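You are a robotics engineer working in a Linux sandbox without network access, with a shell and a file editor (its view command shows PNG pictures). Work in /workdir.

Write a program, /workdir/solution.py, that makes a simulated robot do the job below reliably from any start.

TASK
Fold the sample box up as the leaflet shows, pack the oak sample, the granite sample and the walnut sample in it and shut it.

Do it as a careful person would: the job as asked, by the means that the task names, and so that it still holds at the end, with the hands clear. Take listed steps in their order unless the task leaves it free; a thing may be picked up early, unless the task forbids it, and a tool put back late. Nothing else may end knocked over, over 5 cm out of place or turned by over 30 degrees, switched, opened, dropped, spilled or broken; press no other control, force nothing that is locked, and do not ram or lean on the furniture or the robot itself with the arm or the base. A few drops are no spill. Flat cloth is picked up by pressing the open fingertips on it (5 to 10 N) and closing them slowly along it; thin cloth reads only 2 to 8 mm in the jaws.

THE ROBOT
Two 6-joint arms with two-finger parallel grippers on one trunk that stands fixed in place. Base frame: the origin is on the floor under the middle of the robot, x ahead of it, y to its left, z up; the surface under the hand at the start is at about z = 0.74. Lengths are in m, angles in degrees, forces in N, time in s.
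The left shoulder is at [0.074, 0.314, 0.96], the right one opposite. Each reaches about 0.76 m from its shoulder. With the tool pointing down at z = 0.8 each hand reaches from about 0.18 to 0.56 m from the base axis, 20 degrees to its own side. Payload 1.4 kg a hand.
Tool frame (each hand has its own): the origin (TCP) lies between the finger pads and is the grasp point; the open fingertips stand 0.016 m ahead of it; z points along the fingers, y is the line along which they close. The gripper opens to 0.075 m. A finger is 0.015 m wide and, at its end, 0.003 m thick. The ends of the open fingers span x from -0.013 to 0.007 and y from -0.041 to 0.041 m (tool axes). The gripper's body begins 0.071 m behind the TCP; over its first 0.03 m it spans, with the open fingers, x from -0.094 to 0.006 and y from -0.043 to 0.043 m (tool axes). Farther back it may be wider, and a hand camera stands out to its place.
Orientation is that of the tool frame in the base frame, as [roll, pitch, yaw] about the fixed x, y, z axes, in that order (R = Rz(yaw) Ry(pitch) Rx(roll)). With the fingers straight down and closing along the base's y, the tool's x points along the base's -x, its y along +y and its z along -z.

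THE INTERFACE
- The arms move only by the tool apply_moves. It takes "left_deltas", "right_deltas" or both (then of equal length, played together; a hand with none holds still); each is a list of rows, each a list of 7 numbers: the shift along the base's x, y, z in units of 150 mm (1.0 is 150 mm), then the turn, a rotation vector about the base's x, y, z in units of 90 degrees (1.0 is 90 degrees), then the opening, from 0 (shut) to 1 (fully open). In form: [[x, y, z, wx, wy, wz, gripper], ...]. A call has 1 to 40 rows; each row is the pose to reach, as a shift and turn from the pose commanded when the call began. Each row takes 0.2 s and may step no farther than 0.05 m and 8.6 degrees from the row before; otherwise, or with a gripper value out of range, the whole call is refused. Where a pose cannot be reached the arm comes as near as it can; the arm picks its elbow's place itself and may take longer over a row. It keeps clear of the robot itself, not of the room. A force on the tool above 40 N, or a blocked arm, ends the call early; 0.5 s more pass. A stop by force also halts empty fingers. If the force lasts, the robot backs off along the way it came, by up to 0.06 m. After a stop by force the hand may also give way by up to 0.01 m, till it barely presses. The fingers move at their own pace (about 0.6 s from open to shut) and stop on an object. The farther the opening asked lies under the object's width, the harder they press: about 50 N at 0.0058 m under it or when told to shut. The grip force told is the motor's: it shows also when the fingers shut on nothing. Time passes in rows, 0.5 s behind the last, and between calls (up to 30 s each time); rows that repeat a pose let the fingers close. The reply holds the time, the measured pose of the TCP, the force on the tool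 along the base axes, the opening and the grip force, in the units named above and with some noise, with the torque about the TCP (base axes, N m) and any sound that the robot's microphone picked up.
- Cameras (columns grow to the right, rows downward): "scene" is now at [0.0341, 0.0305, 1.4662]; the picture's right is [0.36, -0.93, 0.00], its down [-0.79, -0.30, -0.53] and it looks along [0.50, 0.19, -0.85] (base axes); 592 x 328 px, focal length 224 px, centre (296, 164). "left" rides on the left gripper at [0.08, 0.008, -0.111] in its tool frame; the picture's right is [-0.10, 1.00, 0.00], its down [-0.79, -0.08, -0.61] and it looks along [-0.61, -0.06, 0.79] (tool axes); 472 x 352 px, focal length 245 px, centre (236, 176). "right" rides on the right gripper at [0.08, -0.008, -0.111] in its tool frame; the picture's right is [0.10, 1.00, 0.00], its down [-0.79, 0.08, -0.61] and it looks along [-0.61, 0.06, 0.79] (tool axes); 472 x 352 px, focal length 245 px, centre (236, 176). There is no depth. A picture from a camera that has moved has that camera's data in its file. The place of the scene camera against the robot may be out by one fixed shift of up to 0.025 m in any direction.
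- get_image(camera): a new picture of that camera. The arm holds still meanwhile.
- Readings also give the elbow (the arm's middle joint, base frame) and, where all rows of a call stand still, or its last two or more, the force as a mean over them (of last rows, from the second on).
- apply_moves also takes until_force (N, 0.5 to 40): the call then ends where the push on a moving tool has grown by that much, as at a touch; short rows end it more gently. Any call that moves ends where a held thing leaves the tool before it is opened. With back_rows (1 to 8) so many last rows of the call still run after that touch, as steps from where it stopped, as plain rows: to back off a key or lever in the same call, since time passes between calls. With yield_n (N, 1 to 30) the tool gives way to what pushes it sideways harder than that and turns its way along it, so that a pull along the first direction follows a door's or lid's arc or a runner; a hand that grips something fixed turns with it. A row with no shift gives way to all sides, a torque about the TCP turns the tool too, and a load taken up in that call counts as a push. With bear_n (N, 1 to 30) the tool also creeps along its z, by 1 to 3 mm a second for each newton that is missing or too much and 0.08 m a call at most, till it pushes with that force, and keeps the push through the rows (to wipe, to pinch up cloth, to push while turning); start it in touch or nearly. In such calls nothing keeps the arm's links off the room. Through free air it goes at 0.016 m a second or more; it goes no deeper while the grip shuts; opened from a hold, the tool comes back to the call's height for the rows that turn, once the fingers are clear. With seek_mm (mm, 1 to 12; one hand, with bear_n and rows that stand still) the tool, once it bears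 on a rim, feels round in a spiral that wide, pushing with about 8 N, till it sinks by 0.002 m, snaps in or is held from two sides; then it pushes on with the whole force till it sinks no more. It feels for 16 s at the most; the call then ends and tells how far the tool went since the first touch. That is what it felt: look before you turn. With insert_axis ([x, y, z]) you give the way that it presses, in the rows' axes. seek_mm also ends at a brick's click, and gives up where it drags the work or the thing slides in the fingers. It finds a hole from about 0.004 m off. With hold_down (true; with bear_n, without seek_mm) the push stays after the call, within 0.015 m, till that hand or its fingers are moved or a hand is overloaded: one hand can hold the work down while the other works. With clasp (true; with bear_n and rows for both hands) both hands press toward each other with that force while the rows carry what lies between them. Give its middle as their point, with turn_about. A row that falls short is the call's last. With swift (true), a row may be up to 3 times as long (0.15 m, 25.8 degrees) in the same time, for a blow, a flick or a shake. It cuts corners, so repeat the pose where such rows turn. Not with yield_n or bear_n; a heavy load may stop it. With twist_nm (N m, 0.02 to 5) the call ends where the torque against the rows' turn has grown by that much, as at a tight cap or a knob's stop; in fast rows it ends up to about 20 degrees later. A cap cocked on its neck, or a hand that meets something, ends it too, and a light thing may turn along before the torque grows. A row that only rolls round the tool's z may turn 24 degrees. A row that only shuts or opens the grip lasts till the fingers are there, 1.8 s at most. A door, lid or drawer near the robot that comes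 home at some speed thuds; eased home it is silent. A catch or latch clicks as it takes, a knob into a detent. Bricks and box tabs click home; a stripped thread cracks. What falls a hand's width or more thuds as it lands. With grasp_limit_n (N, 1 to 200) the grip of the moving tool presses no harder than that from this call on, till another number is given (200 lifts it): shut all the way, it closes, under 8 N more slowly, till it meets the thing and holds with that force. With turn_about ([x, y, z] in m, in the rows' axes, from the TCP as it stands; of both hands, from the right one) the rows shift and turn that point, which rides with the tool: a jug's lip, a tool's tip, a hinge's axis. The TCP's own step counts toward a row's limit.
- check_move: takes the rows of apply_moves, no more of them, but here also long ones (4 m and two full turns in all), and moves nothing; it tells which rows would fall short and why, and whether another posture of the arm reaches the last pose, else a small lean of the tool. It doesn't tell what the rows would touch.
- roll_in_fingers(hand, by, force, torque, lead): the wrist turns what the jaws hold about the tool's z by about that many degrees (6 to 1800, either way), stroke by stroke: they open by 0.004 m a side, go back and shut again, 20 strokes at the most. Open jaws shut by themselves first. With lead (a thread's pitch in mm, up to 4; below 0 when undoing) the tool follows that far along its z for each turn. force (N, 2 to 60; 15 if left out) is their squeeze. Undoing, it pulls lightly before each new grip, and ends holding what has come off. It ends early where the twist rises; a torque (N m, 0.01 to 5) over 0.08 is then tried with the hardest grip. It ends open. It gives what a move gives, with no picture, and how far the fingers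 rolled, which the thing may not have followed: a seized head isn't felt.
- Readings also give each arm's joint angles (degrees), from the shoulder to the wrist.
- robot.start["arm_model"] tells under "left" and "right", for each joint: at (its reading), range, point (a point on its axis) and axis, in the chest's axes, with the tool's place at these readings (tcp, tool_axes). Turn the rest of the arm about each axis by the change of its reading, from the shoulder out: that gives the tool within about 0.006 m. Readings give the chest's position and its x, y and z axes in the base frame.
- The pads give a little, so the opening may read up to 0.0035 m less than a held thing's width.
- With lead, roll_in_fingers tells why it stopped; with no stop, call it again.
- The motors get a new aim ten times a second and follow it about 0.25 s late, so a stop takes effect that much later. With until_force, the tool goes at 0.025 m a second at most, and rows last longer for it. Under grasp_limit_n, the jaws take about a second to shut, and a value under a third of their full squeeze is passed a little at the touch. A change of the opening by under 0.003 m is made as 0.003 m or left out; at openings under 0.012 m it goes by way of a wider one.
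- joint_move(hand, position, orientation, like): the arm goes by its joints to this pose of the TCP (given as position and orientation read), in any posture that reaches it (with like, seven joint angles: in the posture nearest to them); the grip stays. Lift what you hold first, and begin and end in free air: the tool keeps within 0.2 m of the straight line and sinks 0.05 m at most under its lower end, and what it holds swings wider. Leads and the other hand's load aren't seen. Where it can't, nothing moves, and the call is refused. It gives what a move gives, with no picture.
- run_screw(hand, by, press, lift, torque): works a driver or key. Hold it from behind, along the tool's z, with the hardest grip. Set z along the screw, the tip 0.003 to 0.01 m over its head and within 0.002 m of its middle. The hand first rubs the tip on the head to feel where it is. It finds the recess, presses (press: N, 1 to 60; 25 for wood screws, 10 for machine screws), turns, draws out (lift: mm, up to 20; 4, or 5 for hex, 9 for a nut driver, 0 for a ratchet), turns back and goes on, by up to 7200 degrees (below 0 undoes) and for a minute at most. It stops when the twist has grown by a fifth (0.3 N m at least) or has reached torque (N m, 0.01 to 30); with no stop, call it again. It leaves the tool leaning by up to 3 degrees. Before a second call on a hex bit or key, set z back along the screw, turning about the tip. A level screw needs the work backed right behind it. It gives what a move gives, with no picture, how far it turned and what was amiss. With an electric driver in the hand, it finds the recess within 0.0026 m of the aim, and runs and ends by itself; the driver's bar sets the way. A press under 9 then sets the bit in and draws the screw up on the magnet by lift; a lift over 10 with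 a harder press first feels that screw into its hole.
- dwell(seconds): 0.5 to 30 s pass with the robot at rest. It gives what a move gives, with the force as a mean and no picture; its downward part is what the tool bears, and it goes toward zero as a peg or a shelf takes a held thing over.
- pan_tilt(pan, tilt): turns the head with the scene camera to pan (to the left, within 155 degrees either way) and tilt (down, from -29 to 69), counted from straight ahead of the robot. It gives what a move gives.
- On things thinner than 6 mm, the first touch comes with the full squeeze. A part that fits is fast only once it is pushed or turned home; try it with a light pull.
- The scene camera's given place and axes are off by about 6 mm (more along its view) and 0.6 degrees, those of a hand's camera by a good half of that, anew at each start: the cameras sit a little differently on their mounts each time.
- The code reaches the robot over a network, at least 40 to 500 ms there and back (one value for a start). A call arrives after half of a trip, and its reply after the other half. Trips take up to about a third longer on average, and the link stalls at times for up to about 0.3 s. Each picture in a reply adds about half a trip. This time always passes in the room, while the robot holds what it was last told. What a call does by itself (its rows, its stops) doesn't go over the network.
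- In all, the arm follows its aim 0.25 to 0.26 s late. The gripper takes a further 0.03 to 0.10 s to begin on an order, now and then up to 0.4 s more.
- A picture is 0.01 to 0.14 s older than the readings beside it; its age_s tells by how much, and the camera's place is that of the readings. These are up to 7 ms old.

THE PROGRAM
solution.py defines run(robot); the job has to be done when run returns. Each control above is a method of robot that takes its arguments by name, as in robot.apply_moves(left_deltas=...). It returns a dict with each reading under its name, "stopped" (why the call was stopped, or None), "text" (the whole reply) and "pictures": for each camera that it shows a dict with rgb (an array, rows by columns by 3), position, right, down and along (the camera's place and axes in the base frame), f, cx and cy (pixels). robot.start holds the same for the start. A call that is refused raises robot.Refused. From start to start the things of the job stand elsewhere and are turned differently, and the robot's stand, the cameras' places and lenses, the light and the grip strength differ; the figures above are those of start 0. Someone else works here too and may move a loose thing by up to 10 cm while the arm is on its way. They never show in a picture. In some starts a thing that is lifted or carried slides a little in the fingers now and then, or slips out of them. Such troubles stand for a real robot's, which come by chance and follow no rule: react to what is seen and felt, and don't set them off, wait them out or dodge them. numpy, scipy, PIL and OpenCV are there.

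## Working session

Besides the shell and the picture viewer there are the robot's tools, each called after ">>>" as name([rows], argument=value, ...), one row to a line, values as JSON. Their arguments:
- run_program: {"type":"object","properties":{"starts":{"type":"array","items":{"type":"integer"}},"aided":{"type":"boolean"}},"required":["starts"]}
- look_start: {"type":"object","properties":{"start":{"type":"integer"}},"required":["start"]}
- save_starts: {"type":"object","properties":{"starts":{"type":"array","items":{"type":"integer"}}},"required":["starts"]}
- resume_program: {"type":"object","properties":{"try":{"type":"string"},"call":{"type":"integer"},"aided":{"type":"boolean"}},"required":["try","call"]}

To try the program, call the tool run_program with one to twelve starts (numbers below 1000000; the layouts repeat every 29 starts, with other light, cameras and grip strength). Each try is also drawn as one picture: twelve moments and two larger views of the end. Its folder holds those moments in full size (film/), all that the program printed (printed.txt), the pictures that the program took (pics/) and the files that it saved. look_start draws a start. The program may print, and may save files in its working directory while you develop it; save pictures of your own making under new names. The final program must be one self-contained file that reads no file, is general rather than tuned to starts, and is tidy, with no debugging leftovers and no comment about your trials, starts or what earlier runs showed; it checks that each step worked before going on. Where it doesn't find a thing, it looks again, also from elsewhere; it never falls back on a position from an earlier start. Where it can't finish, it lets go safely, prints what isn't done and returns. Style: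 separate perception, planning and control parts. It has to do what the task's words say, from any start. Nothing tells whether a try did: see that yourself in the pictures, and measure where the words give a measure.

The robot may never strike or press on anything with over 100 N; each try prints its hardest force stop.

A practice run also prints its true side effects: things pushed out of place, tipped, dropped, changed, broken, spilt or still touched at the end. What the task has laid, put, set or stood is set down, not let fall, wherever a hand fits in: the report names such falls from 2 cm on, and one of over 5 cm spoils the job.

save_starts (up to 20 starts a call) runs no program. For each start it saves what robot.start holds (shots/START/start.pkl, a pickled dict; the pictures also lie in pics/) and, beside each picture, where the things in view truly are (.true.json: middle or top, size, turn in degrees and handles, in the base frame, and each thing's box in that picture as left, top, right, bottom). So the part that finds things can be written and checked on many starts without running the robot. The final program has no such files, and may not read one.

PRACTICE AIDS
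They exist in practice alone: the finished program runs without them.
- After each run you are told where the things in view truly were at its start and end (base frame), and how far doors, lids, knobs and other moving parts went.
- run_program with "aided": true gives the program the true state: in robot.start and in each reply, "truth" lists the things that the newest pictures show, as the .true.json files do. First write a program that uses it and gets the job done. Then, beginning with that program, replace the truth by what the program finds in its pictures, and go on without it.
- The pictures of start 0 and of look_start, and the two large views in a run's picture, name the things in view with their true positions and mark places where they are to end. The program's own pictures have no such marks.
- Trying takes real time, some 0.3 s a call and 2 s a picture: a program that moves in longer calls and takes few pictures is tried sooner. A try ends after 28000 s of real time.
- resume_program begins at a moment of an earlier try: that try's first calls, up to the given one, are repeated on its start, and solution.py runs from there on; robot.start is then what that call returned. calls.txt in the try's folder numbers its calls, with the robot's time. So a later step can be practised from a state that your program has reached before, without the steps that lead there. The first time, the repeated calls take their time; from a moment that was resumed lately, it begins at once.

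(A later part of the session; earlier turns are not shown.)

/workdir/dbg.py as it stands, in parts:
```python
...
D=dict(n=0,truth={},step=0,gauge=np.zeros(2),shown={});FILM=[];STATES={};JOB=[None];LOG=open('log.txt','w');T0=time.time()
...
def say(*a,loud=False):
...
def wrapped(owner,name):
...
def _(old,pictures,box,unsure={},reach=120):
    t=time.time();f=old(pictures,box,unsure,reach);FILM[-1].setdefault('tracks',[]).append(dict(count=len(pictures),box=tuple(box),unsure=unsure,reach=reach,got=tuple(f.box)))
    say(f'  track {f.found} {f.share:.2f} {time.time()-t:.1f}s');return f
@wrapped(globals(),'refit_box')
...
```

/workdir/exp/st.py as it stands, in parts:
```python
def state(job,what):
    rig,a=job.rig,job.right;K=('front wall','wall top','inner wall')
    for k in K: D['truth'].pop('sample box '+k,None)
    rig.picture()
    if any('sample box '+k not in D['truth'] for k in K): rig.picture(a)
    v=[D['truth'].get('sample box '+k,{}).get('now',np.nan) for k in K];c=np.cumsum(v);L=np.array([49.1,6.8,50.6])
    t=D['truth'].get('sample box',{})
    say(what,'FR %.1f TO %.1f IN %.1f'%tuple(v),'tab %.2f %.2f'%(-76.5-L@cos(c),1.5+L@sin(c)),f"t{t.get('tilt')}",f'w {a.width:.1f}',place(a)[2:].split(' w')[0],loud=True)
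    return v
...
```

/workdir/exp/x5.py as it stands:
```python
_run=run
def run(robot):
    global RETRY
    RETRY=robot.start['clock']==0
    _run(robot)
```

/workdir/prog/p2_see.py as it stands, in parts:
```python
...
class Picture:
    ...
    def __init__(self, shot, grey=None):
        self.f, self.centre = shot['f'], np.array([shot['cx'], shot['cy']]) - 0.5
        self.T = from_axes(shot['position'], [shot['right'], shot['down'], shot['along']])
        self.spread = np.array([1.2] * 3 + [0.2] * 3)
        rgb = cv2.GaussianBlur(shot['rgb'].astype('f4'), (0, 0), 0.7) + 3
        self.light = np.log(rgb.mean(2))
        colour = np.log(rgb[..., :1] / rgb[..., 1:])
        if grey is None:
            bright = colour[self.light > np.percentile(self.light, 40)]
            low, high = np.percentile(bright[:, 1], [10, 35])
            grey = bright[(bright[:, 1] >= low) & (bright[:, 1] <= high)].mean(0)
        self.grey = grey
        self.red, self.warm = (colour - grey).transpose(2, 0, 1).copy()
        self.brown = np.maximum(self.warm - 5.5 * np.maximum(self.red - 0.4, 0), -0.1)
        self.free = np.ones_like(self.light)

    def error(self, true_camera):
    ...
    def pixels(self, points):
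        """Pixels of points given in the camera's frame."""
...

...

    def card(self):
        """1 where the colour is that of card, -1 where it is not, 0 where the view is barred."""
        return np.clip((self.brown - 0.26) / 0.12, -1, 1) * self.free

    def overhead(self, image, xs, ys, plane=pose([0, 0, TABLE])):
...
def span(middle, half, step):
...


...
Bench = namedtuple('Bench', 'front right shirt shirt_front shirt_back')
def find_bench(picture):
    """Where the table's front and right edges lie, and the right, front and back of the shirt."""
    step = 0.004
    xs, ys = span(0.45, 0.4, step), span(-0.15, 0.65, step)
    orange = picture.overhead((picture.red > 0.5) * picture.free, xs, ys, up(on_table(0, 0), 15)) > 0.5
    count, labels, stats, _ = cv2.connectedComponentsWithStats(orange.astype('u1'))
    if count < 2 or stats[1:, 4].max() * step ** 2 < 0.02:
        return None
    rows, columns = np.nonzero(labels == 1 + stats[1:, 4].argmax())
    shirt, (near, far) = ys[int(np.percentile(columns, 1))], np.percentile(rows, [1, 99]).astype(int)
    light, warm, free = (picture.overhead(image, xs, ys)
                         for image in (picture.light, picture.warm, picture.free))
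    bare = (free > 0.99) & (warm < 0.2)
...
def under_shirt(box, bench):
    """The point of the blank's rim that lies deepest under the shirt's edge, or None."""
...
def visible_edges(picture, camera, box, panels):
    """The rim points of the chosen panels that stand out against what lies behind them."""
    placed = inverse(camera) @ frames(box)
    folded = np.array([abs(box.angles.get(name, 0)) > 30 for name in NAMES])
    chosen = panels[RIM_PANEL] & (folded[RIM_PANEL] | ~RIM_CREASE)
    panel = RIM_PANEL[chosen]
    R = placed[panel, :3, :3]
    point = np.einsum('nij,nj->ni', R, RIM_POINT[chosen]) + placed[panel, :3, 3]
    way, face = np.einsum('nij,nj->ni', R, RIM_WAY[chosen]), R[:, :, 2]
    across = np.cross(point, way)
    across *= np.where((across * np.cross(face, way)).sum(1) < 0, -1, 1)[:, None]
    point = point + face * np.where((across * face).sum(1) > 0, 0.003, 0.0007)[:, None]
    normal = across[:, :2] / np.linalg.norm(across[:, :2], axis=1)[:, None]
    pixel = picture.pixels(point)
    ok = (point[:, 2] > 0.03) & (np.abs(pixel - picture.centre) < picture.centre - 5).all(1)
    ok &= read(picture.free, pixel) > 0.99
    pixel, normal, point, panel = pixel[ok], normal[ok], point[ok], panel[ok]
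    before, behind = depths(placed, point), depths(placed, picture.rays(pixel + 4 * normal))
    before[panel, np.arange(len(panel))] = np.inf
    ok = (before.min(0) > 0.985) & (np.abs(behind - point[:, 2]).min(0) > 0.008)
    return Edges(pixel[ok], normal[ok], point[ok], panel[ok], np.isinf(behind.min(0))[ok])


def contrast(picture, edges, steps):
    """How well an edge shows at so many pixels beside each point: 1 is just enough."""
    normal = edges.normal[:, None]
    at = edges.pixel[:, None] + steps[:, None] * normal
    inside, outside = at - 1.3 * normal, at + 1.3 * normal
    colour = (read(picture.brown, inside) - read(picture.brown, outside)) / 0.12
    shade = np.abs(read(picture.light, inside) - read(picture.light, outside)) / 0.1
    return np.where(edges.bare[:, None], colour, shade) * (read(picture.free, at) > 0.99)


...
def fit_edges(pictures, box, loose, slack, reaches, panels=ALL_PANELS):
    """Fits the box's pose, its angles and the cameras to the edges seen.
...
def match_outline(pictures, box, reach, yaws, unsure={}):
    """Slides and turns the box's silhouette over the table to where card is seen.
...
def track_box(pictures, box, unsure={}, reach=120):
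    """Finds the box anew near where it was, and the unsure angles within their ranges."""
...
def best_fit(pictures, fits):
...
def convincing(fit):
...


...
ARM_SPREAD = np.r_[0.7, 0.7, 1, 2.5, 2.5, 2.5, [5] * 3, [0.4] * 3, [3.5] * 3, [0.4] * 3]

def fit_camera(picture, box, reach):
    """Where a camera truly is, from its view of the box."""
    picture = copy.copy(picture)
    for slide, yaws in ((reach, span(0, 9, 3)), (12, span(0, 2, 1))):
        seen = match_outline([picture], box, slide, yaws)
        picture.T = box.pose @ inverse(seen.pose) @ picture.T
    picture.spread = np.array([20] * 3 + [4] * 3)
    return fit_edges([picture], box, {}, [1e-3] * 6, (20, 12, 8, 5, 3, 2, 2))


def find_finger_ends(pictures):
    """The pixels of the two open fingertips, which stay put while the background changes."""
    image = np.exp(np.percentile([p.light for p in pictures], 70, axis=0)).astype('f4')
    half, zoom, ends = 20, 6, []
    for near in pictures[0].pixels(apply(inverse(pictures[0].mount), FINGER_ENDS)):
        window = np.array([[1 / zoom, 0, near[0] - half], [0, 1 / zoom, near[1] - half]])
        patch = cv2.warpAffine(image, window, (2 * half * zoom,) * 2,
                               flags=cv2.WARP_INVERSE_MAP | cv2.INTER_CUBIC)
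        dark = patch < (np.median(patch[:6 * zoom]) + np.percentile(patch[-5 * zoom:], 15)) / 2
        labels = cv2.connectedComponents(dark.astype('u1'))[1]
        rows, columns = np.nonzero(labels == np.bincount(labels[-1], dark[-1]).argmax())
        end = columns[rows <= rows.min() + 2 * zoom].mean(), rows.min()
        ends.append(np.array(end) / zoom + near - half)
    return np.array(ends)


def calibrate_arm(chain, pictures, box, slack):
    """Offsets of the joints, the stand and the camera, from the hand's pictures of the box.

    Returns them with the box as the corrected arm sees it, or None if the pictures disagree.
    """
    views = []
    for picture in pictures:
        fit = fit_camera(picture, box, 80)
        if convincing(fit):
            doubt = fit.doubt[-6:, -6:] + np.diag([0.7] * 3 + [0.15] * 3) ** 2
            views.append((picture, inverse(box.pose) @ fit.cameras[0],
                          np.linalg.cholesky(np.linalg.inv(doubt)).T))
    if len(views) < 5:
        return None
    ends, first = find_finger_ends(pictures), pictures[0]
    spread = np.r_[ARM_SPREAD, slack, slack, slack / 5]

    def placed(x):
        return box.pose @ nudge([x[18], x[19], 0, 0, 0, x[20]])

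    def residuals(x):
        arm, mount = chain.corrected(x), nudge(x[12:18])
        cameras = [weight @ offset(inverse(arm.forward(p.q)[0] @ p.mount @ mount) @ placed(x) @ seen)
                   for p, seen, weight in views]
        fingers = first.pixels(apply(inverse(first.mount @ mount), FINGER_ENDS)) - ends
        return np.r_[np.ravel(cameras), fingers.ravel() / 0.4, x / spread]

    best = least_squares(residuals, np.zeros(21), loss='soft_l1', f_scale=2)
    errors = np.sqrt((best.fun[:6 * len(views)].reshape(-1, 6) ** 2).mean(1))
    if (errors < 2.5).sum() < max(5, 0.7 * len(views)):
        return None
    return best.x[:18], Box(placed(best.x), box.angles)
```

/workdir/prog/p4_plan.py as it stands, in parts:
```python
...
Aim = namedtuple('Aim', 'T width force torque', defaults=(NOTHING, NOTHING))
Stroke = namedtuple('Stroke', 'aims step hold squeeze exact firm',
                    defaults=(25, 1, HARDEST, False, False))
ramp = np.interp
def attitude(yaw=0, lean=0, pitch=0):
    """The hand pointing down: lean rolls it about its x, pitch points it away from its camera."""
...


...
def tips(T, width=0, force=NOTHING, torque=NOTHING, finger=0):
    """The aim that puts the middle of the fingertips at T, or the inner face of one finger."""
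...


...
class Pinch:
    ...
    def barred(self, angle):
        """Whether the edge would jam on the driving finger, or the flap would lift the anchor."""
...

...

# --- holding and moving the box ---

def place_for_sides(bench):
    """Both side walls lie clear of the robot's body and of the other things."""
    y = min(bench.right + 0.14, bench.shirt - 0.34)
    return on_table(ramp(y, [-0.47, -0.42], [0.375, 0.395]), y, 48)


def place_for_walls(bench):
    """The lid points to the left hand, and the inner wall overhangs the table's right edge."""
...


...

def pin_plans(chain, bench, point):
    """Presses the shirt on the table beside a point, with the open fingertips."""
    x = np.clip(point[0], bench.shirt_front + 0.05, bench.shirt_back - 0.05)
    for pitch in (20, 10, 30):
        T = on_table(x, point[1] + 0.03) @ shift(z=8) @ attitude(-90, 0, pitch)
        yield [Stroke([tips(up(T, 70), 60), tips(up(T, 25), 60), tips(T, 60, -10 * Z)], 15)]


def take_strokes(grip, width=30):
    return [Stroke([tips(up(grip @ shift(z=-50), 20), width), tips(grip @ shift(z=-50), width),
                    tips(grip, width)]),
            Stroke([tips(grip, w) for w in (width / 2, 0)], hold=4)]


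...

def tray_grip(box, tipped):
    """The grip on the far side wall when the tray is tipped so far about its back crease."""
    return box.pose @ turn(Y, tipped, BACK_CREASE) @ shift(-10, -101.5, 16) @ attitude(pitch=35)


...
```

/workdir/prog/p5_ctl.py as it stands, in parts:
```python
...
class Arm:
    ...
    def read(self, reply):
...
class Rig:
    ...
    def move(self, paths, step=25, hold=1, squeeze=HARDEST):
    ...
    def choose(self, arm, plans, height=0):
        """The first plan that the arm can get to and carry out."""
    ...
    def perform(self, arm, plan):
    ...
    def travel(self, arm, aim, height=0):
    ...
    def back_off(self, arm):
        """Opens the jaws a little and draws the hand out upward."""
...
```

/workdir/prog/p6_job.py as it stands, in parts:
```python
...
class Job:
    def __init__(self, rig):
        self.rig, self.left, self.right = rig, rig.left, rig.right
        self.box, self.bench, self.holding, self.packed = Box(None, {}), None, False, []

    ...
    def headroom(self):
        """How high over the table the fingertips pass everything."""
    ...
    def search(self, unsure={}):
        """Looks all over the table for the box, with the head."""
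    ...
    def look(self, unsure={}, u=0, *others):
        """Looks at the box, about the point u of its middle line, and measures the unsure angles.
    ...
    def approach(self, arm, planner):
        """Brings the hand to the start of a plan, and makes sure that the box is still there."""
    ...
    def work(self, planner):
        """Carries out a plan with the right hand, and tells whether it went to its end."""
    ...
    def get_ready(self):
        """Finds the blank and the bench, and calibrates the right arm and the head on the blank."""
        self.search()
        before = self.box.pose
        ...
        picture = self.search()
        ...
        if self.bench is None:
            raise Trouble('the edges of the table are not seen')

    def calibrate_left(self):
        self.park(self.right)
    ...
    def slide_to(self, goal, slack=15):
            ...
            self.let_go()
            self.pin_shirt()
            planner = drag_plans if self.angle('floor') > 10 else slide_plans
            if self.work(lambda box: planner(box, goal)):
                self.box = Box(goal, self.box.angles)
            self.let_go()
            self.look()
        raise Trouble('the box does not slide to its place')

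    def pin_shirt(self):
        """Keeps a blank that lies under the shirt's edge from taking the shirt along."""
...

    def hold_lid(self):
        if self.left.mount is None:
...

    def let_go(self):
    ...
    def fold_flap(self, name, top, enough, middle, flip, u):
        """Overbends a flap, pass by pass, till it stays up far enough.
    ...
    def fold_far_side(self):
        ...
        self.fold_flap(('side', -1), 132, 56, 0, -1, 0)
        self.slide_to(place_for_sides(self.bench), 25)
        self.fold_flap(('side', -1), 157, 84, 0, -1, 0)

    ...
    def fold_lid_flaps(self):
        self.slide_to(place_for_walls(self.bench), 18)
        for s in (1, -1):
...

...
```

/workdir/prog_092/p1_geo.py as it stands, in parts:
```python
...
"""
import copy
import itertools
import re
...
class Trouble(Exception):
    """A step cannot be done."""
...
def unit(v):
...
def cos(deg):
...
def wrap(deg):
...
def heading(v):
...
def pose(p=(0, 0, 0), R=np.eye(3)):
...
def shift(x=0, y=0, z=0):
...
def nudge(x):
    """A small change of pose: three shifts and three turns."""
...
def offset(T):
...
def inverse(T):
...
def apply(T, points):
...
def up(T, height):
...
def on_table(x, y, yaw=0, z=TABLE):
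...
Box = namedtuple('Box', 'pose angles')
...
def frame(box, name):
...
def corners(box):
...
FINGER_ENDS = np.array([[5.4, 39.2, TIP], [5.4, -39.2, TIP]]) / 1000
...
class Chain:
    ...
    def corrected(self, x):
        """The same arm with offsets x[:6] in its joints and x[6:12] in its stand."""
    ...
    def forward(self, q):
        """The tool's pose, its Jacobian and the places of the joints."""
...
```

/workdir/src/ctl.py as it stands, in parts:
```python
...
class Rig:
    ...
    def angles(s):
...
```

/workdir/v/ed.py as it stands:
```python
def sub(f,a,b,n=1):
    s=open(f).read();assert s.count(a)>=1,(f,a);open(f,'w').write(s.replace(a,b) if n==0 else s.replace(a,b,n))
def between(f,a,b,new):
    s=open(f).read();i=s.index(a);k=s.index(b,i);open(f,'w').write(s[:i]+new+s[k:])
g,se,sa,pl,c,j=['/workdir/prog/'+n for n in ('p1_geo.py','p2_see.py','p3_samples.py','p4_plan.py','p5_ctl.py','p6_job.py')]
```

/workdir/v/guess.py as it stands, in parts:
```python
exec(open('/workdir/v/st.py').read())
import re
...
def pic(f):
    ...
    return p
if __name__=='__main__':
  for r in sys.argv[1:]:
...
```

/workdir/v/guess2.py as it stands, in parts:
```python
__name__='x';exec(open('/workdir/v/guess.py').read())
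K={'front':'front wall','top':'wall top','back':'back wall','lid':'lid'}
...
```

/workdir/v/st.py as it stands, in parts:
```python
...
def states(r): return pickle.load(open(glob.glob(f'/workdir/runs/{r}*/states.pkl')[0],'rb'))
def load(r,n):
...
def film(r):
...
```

```bash
cd /workdir; cp -r prog prog_099; python3 - <<'P'
exec(open('/workdir/v/ed.py').read())
sub(se,'''        self.free = np.ones_like(self.light)
''','''        self.orange = cv2.morphologyEx((self.red > 0.5).astype('f4'), cv2.MORPH_OPEN, np.ones((3, 3)))
        self.free, self.bare = np.ones_like(self.light), 1 - cv2.dilate(self.orange, np.ones((5, 5)))
''')
sub(se,'''    def card(self):
        """1 where the colour is that of card, -1 where it is not, 0 where the view is barred."""
        return np.clip((self.brown - 0.26) / 0.12, -1, 1) * self.free
''','''    def shows(self, pixels):
        """Whether neither an arm nor the shirt is in the way."""
        return read(self.free * self.bare, pixels) > 0.99

    def card(self):
        """1 where the colour is that of card, -1 where it is not, 0 where the view is barred."""
        return np.clip((self.brown - 0.26) / 0.12, -1, 1) * self.free * self.bare
''')
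sub(se,"(picture.red > 0.5) * picture.free, xs","picture.orange, xs")
sub(se,"ok &= read(picture.free, pixel) > 0.99","ok &= picture.shows(pixel)")
sub(se,"* (read(picture.free, at) > 0.99)","* picture.shows(at)")
between(se,'def fit_camera','def find_finger_ends','''def fit_camera(picture, box, reach):
    """Where a camera truly is, from its view of the box. reach is how far it may be out."""
    picture = copy.copy(picture)
    for slide, yaws in ((reach, span(0, 9, 3)), (12, span(0, 2, 1))) if reach > 12 else ():
        seen = match_outline([picture], box, slide, yaws)
        picture.T = box.pose @ inverse(seen.pose) @ picture.T
    picture.spread = np.array([20] * 3 + [4] * 3)
    return fit_edges([picture], box, {}, [1e-3] * 6, [r for r in (20, 12, 8, 5, 3, 2, 2) if r <= reach])


''')
s=open(se).read();i=s.index('def calibrate_arm')
open(se,'w').write(s[:i]+'''def calibrate_arm(chain, pictures, box, slack):
    """Offsets of the joints, the stand and the camera, from the hand's pictures of the box.

    Returns them with the box as the corrected arm sees it, or None if the pictures disagree.
    """
    def placed(x):
        return Box(box.pose @ nudge([x[18], x[19], 0, 0, 0, x[20]]), box.angles)

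    def camera(x, picture):
        return chain.corrected(x).forward(picture.q)[0] @ picture.mount @ nudge(x[12:18])

    def residuals(x):
        cameras = [weight @ offset(inverse(camera(x, picture)) @ placed(x).pose @ seen)
                   for picture, seen, weight in views]
        fingers = first.pixels(apply(inverse(first.mount @ nudge(x[12:18])), FINGER_ENDS)) - ends
        return np.r_[np.ravel(cameras), fingers.ravel() / 0.4, x / spread]

    ends, first = find_finger_ends(pictures), pictures[0]
    spread, x = np.r_[ARM_SPREAD, slack, slack, slack / 5], np.zeros(21)
    for reach in (80, 12, 5):
        views = []
        for picture in pictures:
            picture.T = camera(x, picture)
            fit = fit_camera(picture, placed(x), reach)
            if convincing(fit):
                doubt = fit.doubt[-6:, -6:] + np.diag([0.7] * 3 + [0.15] * 3) ** 2
                views.append((picture, inverse(placed(x).pose) @ fit.cameras[0],
                              np.linalg.cholesky(np.linalg.inv(doubt)).T))
        best = least_squares(residuals, x, loss='soft_l1', f_scale=2)
        x = best.x
    errors = np.sqrt((best.fun[:6 * len(views)].reshape(-1, 6) ** 2).mean(1))
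    if (errors < 2.5).sum() < max(5, 0.7 * len(pictures)):
        return None
    return x[:18], placed(x)


''')
P
cat > v/cal.py <<'P'
import sys,time
exec(open('/workdir/v/guess.py').read().split("if __name__")[0].replace("'/workdir/v/st.py').read()","'/workdir/v/st.py').read().replace('/prog/','/'+sys.argv[1]+'/')"))
_ls=least_squares;last=[0]
def least_squares(*a,**k):
    b=_ls(*a,**k);last[0]=np.sqrt((b.fun[:-25].reshape(-1,6)**2).mean(1));return b
for r in sys.argv[2:]:
  F=film(r);job=load(r,0)
  for cam,arm,slack in (('right',job.right,20),('left',job.left,0.7)):
    fs=[f for f in F if f['cam']==cam];k=next((i for i in range(1,len(fs)) if fs[i]['n']-fs[i-1]['n']>3),len(fs));fs=fs[:k]
    fs=[f for f in fs if f['step']==fs[0]['step']]
    if len(fs)<5: continue
    box=Box(*fs[0]['box']);ps=[]
    for f in fs: p=pic(f);p.q,p.mount=f['q'],f['mount'];ps.append(p)
    t=time.time();o=calibrate_arm(arm.nominal,ps,box,slack)
    print(r[-3:],cam[0],len(ps),last[0],o and o[0][:6],f'{time.time()-t:.1f}s')
P
R="099_start101 099_start130 099_start116 086_start120 086_start126 086_start147 086_start175"; python3 v/cal.py prog_099 $R; echo; python3 v/cal.py prog $R
```

```text
101 r 10 [0.5 1.3 7.2 0.4 0.8 3.6 1.2 0.5 0.2] [-0.1  0.1  0.6  3.9 -1.4 -3.8] 1.1s
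130 r 10 [0.8 0.8 9.3 0.8 0.7 1.9 1.1 0.6 0.6] [ 0.1 -0.9  1.   4.3 -1.4 -4. ] 1.1s
116 r 9 [8.9 0.9 0.4 0.8 2.2 1.1 1.  0.7] [-0.1  0.   0.3  1.6 -0.2  3.4] 1.1s
120 r 10 [0.5 0.8 0.7 0.6 0.7 1.1 1.2 0.9 0.3 0.7] [ 0.  -0.1  0.8  0.7  0.1  0.3] 1.1s
120 l 9 [1.4 1.8 3.3 1.3 1.1 2.6 1.9 0.3 1.6] [-0.3  0.3  0.9  3.2 -0.1  1.1] 1.0s
126 r 10 [ 0.7 14.7  1.2  0.5  0.7  1.8  1.3  1.5  0.6  0.7] [ 0.  -1.8  0.9 -2.6  0.5 -3.8] 1.1s
126 l 9 [1.8 1.3 2.7 1.7 2.1 1.6 1.  0.4 1.2] [ 0.1  0.1  0.4 -0.6 -1.9  0.4] 1.1s
147 r 10 [0.4 1.7 0.5 0.5 0.9 0.5 0.8 0.9 0.7 0.7] [-0.1 -0.4  0.7 -2.4 -1.   2. ] 1.4s
147 l 9 [0.8 0.7 2.7 1.6 0.3 1.6] [-0.3  0.6  1.1  2.   0.  -2. ] 0.9s
175 r 10 [0.7 4.4 0.8 0.5 0.6 0.6 1.5 0.6 0.4 0.4] [-0.1  0.3 -0.3 -2.6  1.2 -0.7] 1.2s
175 l 9 [1.4 1.2 0.7 0.7 2.3 0.6 1.1 1.2] [-0.1  0.6  0.1  1.  -0.8 -0.9] 1.2s

101 r 10 [0.4 1.1 0.9 0.4 0.8 0.8 1.3 1.  0.5 0.5] [-0.1 -0.2  0.4  4.3 -1.6 -3.5] 2.8s
130 r 10 [0.6 1.3 0.8 0.6 0.8 0.7 1.2 1.  0.7 0.5] [ 0.1 -0.3  0.6  4.2 -1.6 -3.6] 2.5s
116 r 9 [0.8 0.9 0.6 0.8 1.2 1.1 1.1 0.6] [-0.1 -0.1  0.8  1.6 -0.6  3.5] 1.8s
120 r 10 [0.5 0.8 0.8 0.6 0.7 1.1 1.2 0.9 0.3 0.7] [ 0.  -0.1  0.8  0.7  0.1  0.3] 2.2s
120 l 9 [1.4 1.9 3.4 1.3 1.2 2.6 1.8 0.3 1.5] [-0.2  0.2  1.   3.2  0.   1.2] 2.0s
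126 r 10 [0.7 1.3 0.5 0.4 0.7 1.8 0.9 1.2 0.6 0.6] [-0.  -0.5  0.9 -3.3  1.  -4.4] 2.3s
126 l 9 [1.8 1.4 2.6 1.7 2.  1.5 1.1 0.4 1.3] [ 0.2  0.   0.4 -0.6 -1.8  0.3] 2.1s
147 r 10 [0.4 1.7 0.5 0.5 0.9 0.5 0.8 0.8 0.7 0.7] [-0.1 -0.4  0.7 -2.4 -1.   2. ] 2.6s
147 l 9 [0.9 0.7 1.4 1.  1.4 2.7 1.4 0.4 1.6] [-0.3  0.6  1.4  2.1 -0.1 -1.9] 2.0s
175 r 10 [0.7 1.3 0.8 0.5 0.8 0.7 1.2 0.7 0.7 0.5] [-0.1  0.   0.2 -2.9  1.3 -0.7] 2.5s
175 l 9 [1.4 1.2 0.5 0.6 1.7 0.9 1.3 1.2] [ 0.   0.5  0.   1.1 -0.8 -0.8] 2.1s
```

```bash
cd /workdir; python3 - <<'P'
exec(open('/workdir/v/ed.py').read())
sub(se,"(errors < 2.5).sum() < max(5, 0.7 * len(pictures))","(errors < 3.5).sum() < max(5, 0.7 * len(views))")
P
cat > v/trk.py <<'P'
import sys,time
exec(open('/workdir/v/guess.py').read().split("if __name__")[0].replace("'/workdir/v/st.py').read()","'/workdir/v/st.py').read().replace('/prog/','/'+sys.argv[1]+'/')"))
for r in sys.argv[2:]:
  F=film(r);out=[]
  for i,f in enumerate(F):
    tr=f.get('tracks',[])
    if tr and tr[0]['count']==2:
        ps=[pic(F[i-1]),pic(f)]
        fit=best_fit(ps,[track_box(ps,Box(*t['box']),t['unsure'],t['reach']) for t in tr])
        T={t['name']:t for g in F[i-1:i+1] for t in g['truth']};t=T.get('sample box')
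        if t:
            c=apply(frame(fit.box,'floor'),[0,0,.0015]);d=np.linalg.norm(c[:2]-t['centre'][:2]-f['gauge'])*1000
            out.append((f['n'],d,abs(wrap(2*(heading(fit.box.pose[:,0])-t['yaw']-90))/2),fit.share,fit.found))
  o=np.array(out);print(r,len(o),'mean',o[:,1:].mean(0)*[1,1,100,1],'worst',o[:,1].max().round(1),o[:,2].max().round(1),o[:,3].min().round(2),o[:,4].min(),[int(x[0]) for x in o if x[1]>4 or x[3]<0.55])
P
R="099_start116 099_start174 099_start29 099_start145 099_start152 086_start120 086_start126 086_start175"; python3 v/trk.py prog_099 $R > v/o1 & python3 v/trk.py prog $R >v/o2; wait; cat v/o1; echo; cat v/o2
```

```text
099_start116 6 mean [  5.4   1.5  68.8 287.2] worst 15.6 4.5 0.37 171.0 [85, 94]
099_start174 5 mean [  5.9   1.4  65.6 277.4] worst 19.9 5.0 0.32 141.0 [73, 82]
099_start29 7 mean [  6.7   2.1  65.2 267.9] worst 17.8 5.2 0.34 161.0 [73, 94, 103]
099_start145 8 mean [  9.1   2.2  58.3 236. ] worst 22.6 5.8 0.26 112.0 [95, 117, 127]
099_start152 5 mean [  1.2   0.4  77.2 352.8] worst 1.3 0.7 0.76 341.0 []
086_start120 47 mean [  2.    0.2  85.3 419.7] worst 3.5 0.7 0.71 330.0 []
086_start126 42 mean [  2.2   0.8  85.3 422.1] worst 4.1 1.5 0.75 355.0 [473]
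086_start175 27 mean [  2.8   0.4  80.6 422.2] worst 4.3 0.8 0.76 352.0 [101, 125, 137, 149, 162]

099_start116 6 mean [  1.4   0.4  94.4 329.5] worst 2.5 0.8 0.92 305.0 []
099_start174 5 mean [  1.5   0.1  94.4 325.8] worst 2.2 0.5 0.91 305.0 []
099_start29 7 mean [  2.2   0.7  93.9 321.3] worst 2.7 1.1 0.91 311.0 []
099_start145 8 mean [  1.8   0.1  94.3 302.9] worst 2.6 0.3 0.92 282.0 []
099_start152 5 mean [  1.2   0.4  89.6 350. ] worst 1.4 0.8 0.87 335.0 []
086_start120 47 mean [  2.    0.2  85.1 417. ] worst 3.5 0.7 0.63 330.0 []
086_start126 42 mean [  2.2   0.8  85.3 421.2] worst 4.1 1.5 0.74 355.0 [473]
086_start175 27 mean [  2.8   0.4  80.6 422.1] worst 4.3 0.8 0.76 352.0 [101, 125, 137, 149, 162]
```

```bash
cd /workdir; grep "bench\|STEP\|look at" runs/086_start132/log.txt | cut -c1-70 | awk '/STEP 3/{f=1} f||/bench/' | head -24; python3 - <<'P'
exec(open('/workdir/v/st.py').read())
import json
out=[]
for s in range(29):
    d={t['name']:t for f in glob.glob(f'/workdir/shots/{s}/pics/*.true.json') for t in json.load(open(f))}
    b=d['sample box'];sh=[t for n,t in d.items() if 'shirt' in n]
    if not sh: out.append(f'{s}:?');continue
    c=sh[0]['centre'];bench=Bench(0,0,c[1]-0.157,c[0]-0.15,c[0]+0.13)
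    box=Box(on_table(*b['centre'][:2],b['yaw']+90),{});p=under_shirt(box,bench._replace(shirt=-1))
    out.append(f"{s}:{(p[1]-bench.shirt)*1000:.0f}")
print(' '.join(out))
P
```

```text
[27] bench [ 210. -574.  -86.  258.  546.] gauge [ 7.  -3.4] head [  0
[211] STEP 3 folding in the front ears 782s
[225] look at 0.379 -0.430 82 off [-0.7 -0.6] -0.1 t0
[251] look at 0.380 -0.430 82 off [ 0.1 -0.2] 0.1 t0
[267] look at 0.381 -0.429 82 off [-1.1  0.3] -0.7 t0 S+ 83/82 FE+ 91/
[276] look at 0.381 -0.429 82 off [-1.2  0.3] -0.8 t0
[288] look at 0.379 -0.429 82 off [-0.6  0.3] -0.0 t0 FE- 92/91
[288] STEP 4 rolling over the front wall 977s
[302] look at 0.384 -0.447 84 off [-0.2  0.5] -0.8 t0 FR 55/0 S+ 85/85
[316] look at 0.385 -0.447 84 off [0.1 0.7] -0.6 t0 FR 42/47 TO 42/45
[337] look at 0.384 -0.447 85 off [ 0.2 -1. ] -0.4 t0 FR 92/40 TO 90/7
[337] STEP 5 locking the front wall 1172s
[359] look at 0.384 -0.447 85 off [ 0.4 -0.6] -0.4 t0 FR 91/90 TO 90/8
[359] STEP 6 folding in the back ears 1243s
[375] look at 0.375 -0.429 81 off [-0.4 -1.2] -0.6 t0 TO 90/80 IN 89/9
[391] look at 0.376 -0.428 82 off [-1.   0.4] -0.2 t0 TO 90/80 IN 89/9
[403] look at 0.374 -0.428 81 off [-1.1  0.3] -0.7 t0 TO 90/80 IN 89/9
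[403] STEP 7 folding up the back wall 1390s
[420] look at 0.385 -0.413 81 off [-2.2 -0.3] -0.1 t39 TO 90/80 IN 89/
[420] STEP 8 folding the wings and the tuck flap 1525s
[432] look at 0.381 -0.413 81 off [-2.2 -0.9] -0.2 t38 TO 89/80 IN 89/
[444] look at 0.381 -0.414 81 off [-2.  -1.2] -0.0 t38 TO 89/80 IN 89/
[457] look at 0.381 -0.414 81 off [-1.9 -1.3] -0.1 t38 TO 89/80 IN 89/
[469] look at 0.381 -0.414 81 off [-2.  -1.3] -0.1 t38 TO 89/80 IN 88/Traceback (most recent call last):
  File "<stdin>", line 5, in <module>
TypeError: string indices must be integers, not 'str'
```

```bash
cd /workdir; python3 - <<'P'
exec(open('/workdir/v/st.py').read())
import json
out=[]
for s in range(29):
    d={}
    for f in glob.glob(f'/workdir/shots/{s}/pics/*.true.json'):
        T=json.load(open(f));T=T if isinstance(T,list) else next(v for v in T.values() if isinstance(v,list));d.update({t['name']:t for t in T})
    b=d['sample box'];sh=[t for n,t in d.items() if 'shirt' in n]
    if not sh: out.append(f'{s}:?');continue
    c=sh[0]['centre'];bench=Bench(0,0,c[1]-0.157,c[0]-0.15,c[0]+0.13)
    box=Box(on_table(*b['centre'][:2],b['yaw']+90),{});p=under_shirt(box,bench._replace(shirt=-1))
    out.append(f"{s}:{(p[1]-bench.shirt)*1000:.0f}")
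print(' '.join(out))
for d in sorted(glob.glob('/workdir/runs/08[46]_*')):
    r=d.split('/')[-1];S=states(r);o=[]
    for n in sorted(S):
        if S[n][1]['step']==8:
            job=load(r,n);P=place_for_walls(job.bench);o.append(f"{(job.box.pose-P)[:2,3]*1000}c{(job.bench.shirt-np.concatenate(corners(job.box))[:,1].max())*1000:.0f}")
    if o: print(r,o[0],o[1],o[-3:])
P
```

```text
0:13 1:-47 2:-22 3:-93 4:-57 5:? 6:-20 7:? 8:-23 9:? 10:-89 11:-92 12:-110 13:-98 14:? 15:-21 16:-11 17:-8 18:-21 19:? 20:? 21:-104 22:-78 23:? 24:? 25:? 26:-83 27:-114 28:?
084_start117 [11.2 11.2]c13 [ 7.9 11.4]c13 ['[ 9.7 10. ]c15', '[10.2 10.2]c15', '[ 9.8 13.5]c13']
084_start121 [14.5 13.1]c6 [3.7 1.3]c18 ['[-9.3 -5.7]c25', '[-8.6 -4.8]c25', '[ -9.3 -12.7]c35']
084_start125 [-1.7 10.4]c20 [-4. 10.]c20 ['[-0.8 11.8]c18', '[ 0.2 16. ]c15', '[-0.1  8.4]c23']
086_start120 [7.1 0.2]c32 [ 7.9 -1.9]c33 ['[ -2.4 -17.8]c48', '[ -0.6 -29.4]c61', '[  0.8 -37.8]c82']
086_start126 [4.8 0. ]c32 [0.4 0.5]c32 ['[2.1 0.8]c32', '[2.7 3.1]c30', '[2.4 1.8]c38']
086_start132 [ 8.7 15.5]c9 [ 4.8 15.6]c9 ['[ 5.5 16.4]c9', '[ 5.  14.8]c10', '[ 5.4 16.1]c9']
```

```bash
cd /workdir; python3 - <<'P'
exec(open('/workdir/v/ed.py').read())
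between(pl,'def pin_plans','def take_strokes','''def pin_plans(chain, bench, point):
    """Presses the shirt on the table beyond a point, and then braces it against a tug."""
    x = np.clip(point[0], bench.shirt_front + 0.04, bench.shirt_back - 0.04)
    for pitch in (15, 25, 5, 35):
        T = on_table(x, point[1] + 0.025) @ shift(z=8) @ attitude(-90, 0, pitch)
        yield [Stroke([tips(up(T, 70)), tips(up(T, 32))]), Stroke([tips(T), tips(T, 0, -28 * Z)], 15),
               Stroke([tips(T, 0, ramp(s, [0.4, 1], [0, 10]) * Y - 28 * Z) for s in TUG])]


''')
sub(pl,'def tray_grip','''def tug_plans(box, bench, point):
    """Takes the blank by its far side wall, and pulls a point of it out from under the shirt."""
    wall, (u, v, _) = -101.5 - 35 * cos(box.angles['side', -1]), 1000 * apply(inverse(box.pose), point)
    in_line = np.clip(u + (wall - v) * box.pose[1, 0] / box.pose[1, 1], -50, 50)
    for along, pitch in itertools.product((in_line, 30), (0, -15, 15, -30)):
        grip = box.pose @ shift(along, wall, 22) @ attitude(pitch=pitch)
        way = (point[1] - bench.shirt + 0.09) * unit((grip[:3, 3] - point) * [1, 1, 0])
        yield [*take_strokes(grip, 50), Stroke([tips(pose(s * way) @ grip) for s in TUG])]


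def tray_grip''')
sub(pl,'''# --- holding and moving the box ---
''','''# --- holding and moving the box ---

TUG = np.linspace(0, 1, 13)[1:]

''')
between(j,'    def pin_shirt','    def hold_lid','''    def free_from_shirt(self):
        """Keeps a blank that was tucked under the shirt's edge from taking the shirt along."""
        for _ in range(3):
            point = under_shirt(self.box, self.bench)
            if not self.tucked or point is None:
                return
            *take, tug = self.approach(self.right, lambda box: tug_plans(box, self.bench, point))
            self.rig.perform(self.right, take)
            *pin, brace = self.rig.choose(self.left, pin_plans(self.left.chain, self.bench, point))
            self.rig.travel(self.left, pin[0].aims[0], self.headroom())
            self.holding = True
            self.rig.perform(self.left, pin)
            with contextlib.suppress(Halted):
                self.rig.move({self.right: tug.aims, self.left: brace.aims}, hold=3)
            self.rig.move({self.right: [Aim(self.right.T, 0)], self.left: pin[-1].aims[-1:]})
            self.rig.back_off(self.right)
            self.bench = find_bench(self.search()) or self.bench
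            self.look()

''')
sub(j,'''            self.pin_shirt()
''','')
sub(j,'''            if self.work(lambda box: planner(box, goal)):
                self.box = Box(goal, self.box.angles)
            self.let_go()
''','''            if self.work(lambda box: planner(box, goal)):
                self.box = Box(goal, self.box.angles)
''')
sub(j,'''        self.slide_to(place_for_sides(self.bench), 25)
        self.fold_flap(('side', -1), 157''','''        self.free_from_shirt()
        self.slide_to(place_for_sides(self.bench), 25)
        self.fold_flap(('side', -1), 157''')
sub(j,'''            raise Trouble('the edges of the table are not seen')
''','''            raise Trouble('the edges of the table are not seen')
        self.tucked = under_shirt(self.box, self.bench) is not None
''')
sub(j,"self.box, self.bench, self.holding, self.packed = Box(None, {}), None, False, []","self.box, self.bench, self.packed = Box(None, {}), None, []\n        self.holding = self.tucked = False")
sub(j,"self.slide_to(place_for_walls(self.bench), 18)","self.slide_to(shift(5, -10) @ place_for_walls(self.bench), 18)")
sub(g,"import copy\n","import contextlib\nimport copy\n")
P
cat > exp/x12.py <<'P'
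@wrapped(Rig,'move')
def _(old,s,paths,*a,**k):
    old(s,paths,*a,**k)
    if len(paths)==2 and D['step']==1: say('tug',*[f"{np.round((a.T-a.last.aim.T)[:3,3]*1000)} {np.round(a.load[:3])}" for a in paths],loud=True)
@wrapped(Job,'free_from_shirt')
def _(old,s):
    old(s)
    if s.tucked: say('freed',s.bench.shirt,[np.round(np.array(t['centre'])*1000) for n,t in D['truth'].items() if 'shirt' in n],loud=True)
P
./mk.sh "LIMIT=[3900,2000];HALTS=7" exp/x5.py exp/x12.py; sed -n 1,40p v/mock.py; cat prog/p3_samples.py
```

```text
"""kinematic mock: runs job code offline against a robot that does what it is told; perception is stubbed"""
exec(open('/workdir/v/st.py').read())
import time
class Mock:
    class Refused(Exception): pass
def mock(job,samples):
    rig=job.rig;N=[0,0]
    def call(control,**k):
        N[0]+=1
        return dict(text='',stopped=None)
    rig.call=call
    def play(rows,hold=1,squeeze=200):
        N[1]+=max(map(len,rows.values()))+hold+2.5
        for arm,own in rows.items():
            arm.last=own[-1];arm.q=own[-1].q;arm.T,arm.J,arm.joints=arm.chain.forward(arm.q);arm.width=own[-1].aim.width or (50 if tip_height(own[-1].aim)<40 or arm.width==50 else 0)
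            low=min(tip_height(r.aim) for r in own);bad=[i for i,r in enumerate(own) if fouls(job.box,r.aim.T,5)]
            if bad and not QUIET[0]: print('   foul',arm.name,bad,len(own),own[bad[0]].aim.T[:3,3]*1000)
    rig.play=play
    class P: free=None;cover=lambda *a:None
    rig.picture=lambda arm=None:P()
    G=globals()
    G['find_sample']=lambda p,kind,point,o:Sample(samples[len(job.packed)],.6)
    G['match_sample']=lambda p,kind,near,*a,**k:Sample(near,.6)
    G['refit_box']=lambda p,box,*a,**k:Fit(box,0,0,200,.9)
    G['track_box']=lambda p,box,*a,**k:Fit(box,0,0,200+box.angles['lid'],.9)
    return N
QUIET=[0]
if __name__=='__main__':
    for y,S in ((-.16,[(.626,.289,88),(.622,.183,88),(.619,.077,88)]),(-.203,[(.679,.131,90),(.68,.025,90),(.68,-.081,90)]),(-.254,[(.529,.084,90),(.528,-.022,90),(.527,-.128,90)]),(-.16,[(.612,.017,108),(.579,.117,108),(.546,.218,108)]),(-.16,[(.595,.387,85),(.586,.281,85),(.577,.175,85)])):
        job=load('079',732);job.packed=[];job.box=Box(on_table(.355,y,90),job.box.angles);N=mock(job,[on_table(*s,TABLE+.009) for s in S]);t0=time.time();QUIET[0]=0
        for name,step in job.steps()[10:]:
            QUIET[0]=name[0]=='s';step();print(name,N[1]*.2,job.packed[-1][:3,3]*1000)
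        print(time.time()-t0)
# --- the samples ---

GRAIN = np.array([0.05, 0.03, 0.012])[:, None, None] ** 2


def rise(value, low, high):
    return np.clip((value - low) / (high - low), 0, 1)


def looks(picture):
    """For each pixel: its brightness, its warmth, how speckled it is and whether it is in view."""
    specks = cv2.blur(np.abs(picture.light - cv2.medianBlur(picture.light, 5)), (3, 3))
    return np.dstack([picture.light, picture.warm, np.minimum(specks, 0.05), picture.free])


class Patches:
    """The looks of rectangles in a level plane, placed at each point of a square grid."""

    def __init__(self, picture, image, plane, grid):
        self.step, self.count = 1000 * (grid[1] - grid[0]), len(grid)
        self.margin = round(46 / self.step)
        wide = span(0, grid[-1] + self.margin * self.step / 1000, self.step / 1000)
        self.sums = np.array(cv2.integral2(picture.overhead(image, wide, wide, plane)), 'f8')

    def __call__(self, *limits):
        """Their means and variances."""
        x0, x1, y0, y1 = np.round(np.array(limits) / self.step + self.margin + 0.5).astype(int)
        strip = self.sums[:, x1:x1 + self.count] - self.sums[:, x0:x0 + self.count]
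        total = strip[:, :, y1:y1 + self.count] - strip[:, :, y0:y0 + self.count]
        mean, square = (total / ((x1 - x0) * (y1 - y0))).transpose(0, 3, 1, 2)
        return mean, square - mean ** 2

    def contrast(self, inside, outside):
        """From 0 to 1, how clearly two rectangles differ."""
        (inner, noise), (outer, more) = self(*inside), self(*outside)
        step = ((inner - outer)[:3] ** 2 / ((noise + more)[:3] + GRAIN)).sum(0)
        return step / (step + 2.5) * (np.minimum(inner[3], outer[3]) > 0.9)

    def edge(self, axis, sign):
        """How clearly an edge of a sample's face shows. Shade may lie on one half of it."""
        at, half = sign * SAMPLE_SIZE[axis] / 2, SAMPLE_SIZE[1 - axis] / 2 - 3
        strips = [np.ravel([across, along][::1 - 2 * axis]) for along in ((-half, 0), (0, half))
                  for across in ((at - 4, at), (at, at + 4))]
        return (self.contrast(*strips[:2]) + self.contrast(*strips[2:])) / 2


def stone_score(top):
    (_, warm, specks, _), noise = top(-35, 35, -22, 22)
    return (rise(specks, 0.012, 0.028) - rise(noise[1], 0.002, 0.014) - rise(warm, 0.15, 0.3) - 1) / 2


def wood_scores(top):
    """How much a face looks like labelled wood, and how surely that wood is dark.

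    Shade does not change how a wood compares with its own label.
    """
    scores, dark = [], []
    for s in (1, -1):
        (_, warm, _, _), noise = top(*sorted((-33 * s, 12 * s)), -21, 21)
        label, beside = (top(*sorted(s * np.array(ends)), -16, 16)[0] for ends in ((20, 32), (3, 12)))
        labelled = rise(beside[1] - label[1], 0.08, 0.2) * rise(label[2], 0.006, 0.018)
        plain = rise(warm, 0.1, 0.2) - rise(noise[0] / 12 + noise[1], 0.003, 0.025)
        scores.append((plain - 1) / 2 + (labelled - 1) / 4)
        dark.append(labelled * rise(label[0] - beside[0], 0.35, 0.5))
    return np.max(scores, 0), np.max(dark, 0)


def sample_scores(picture, image, kind, foot, grid):
    """How well stone, wood or oak fits the picture, at the points of a square grid about a pose."""
    top, bottom = (Patches(picture, image, up(foot, z), grid) for z in (SAMPLE_SIZE[2], 0))
    eye, outline = apply(inverse(foot), picture.T[:3, 3]), 0
    for axis, sign in itertools.product((0, 1), (1, -1)):
        flank = rise(sign * np.expand_dims(eye[axis] - grid, 1 - axis), 0.03, 0.1) / 2
        outline += (1 - flank) * top.edge(axis, sign) / 4
        if flank.any():
            outline += flank * bottom.edge(axis, sign) / 4
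    if kind == 'stone':
        return outline + stone_score(top)
    wood, dark = wood_scores(top)
    return outline + wood - (kind == 'oak') * dark / 2


def match_sample(pictures, kind, near, reach, yaws, heights=(0,), pull=0.004, others=()):
    """The best place for a sample about a pose, where it does not overlap the others.

    pull is the price of each millimetre from that pose.
    """
    images, grid = [looks(p) for p in pictures], span(0, reach / 1000, min(reach / 20, 2.5) / 1000)
    best = Sample(near, -np.inf)
    for yaw, height in itertools.product(yaws, heights):
        foot = near @ shift(z=height) @ turn(Z, yaw)
        scores = np.mean([sample_scores(picture, image, kind, foot, grid)
                          for picture, image in zip(pictures, images)], 0)
        scores -= pull * np.sqrt(1e6 * (grid[:, None] ** 2 + grid ** 2) + height ** 2 + yaw ** 2 / 4)
        for other in others:
            points = apply(inverse(foot) @ other, SAMPLE_CORNERS)
            apart_by = np.abs(grid[:, None] - points.mean(0)[:2])
            near_x, near_y = (apart_by < (np.ptp(points, axis=0) + SAMPLE_SIZE / 1000)[:2] / 2 - 0.012).T
            scores -= np.outer(near_x, near_y)
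        i, j = np.unravel_index(scores.argmax(), scores.shape)
        if scores[i, j] > best.score:
            best = Sample(foot @ pose([grid[i], grid[j], 0]), scores[i, j])
    return best


def find_sample(picture, kind, point, others):
    """Searches widely about a point, taking the sample to lie as high as on the board."""
    near = up(on_table(*point[:2]), BOARD)
    return match_sample([picture], kind, near, 190, range(0, 180, 6), pull=0, others=others)
```

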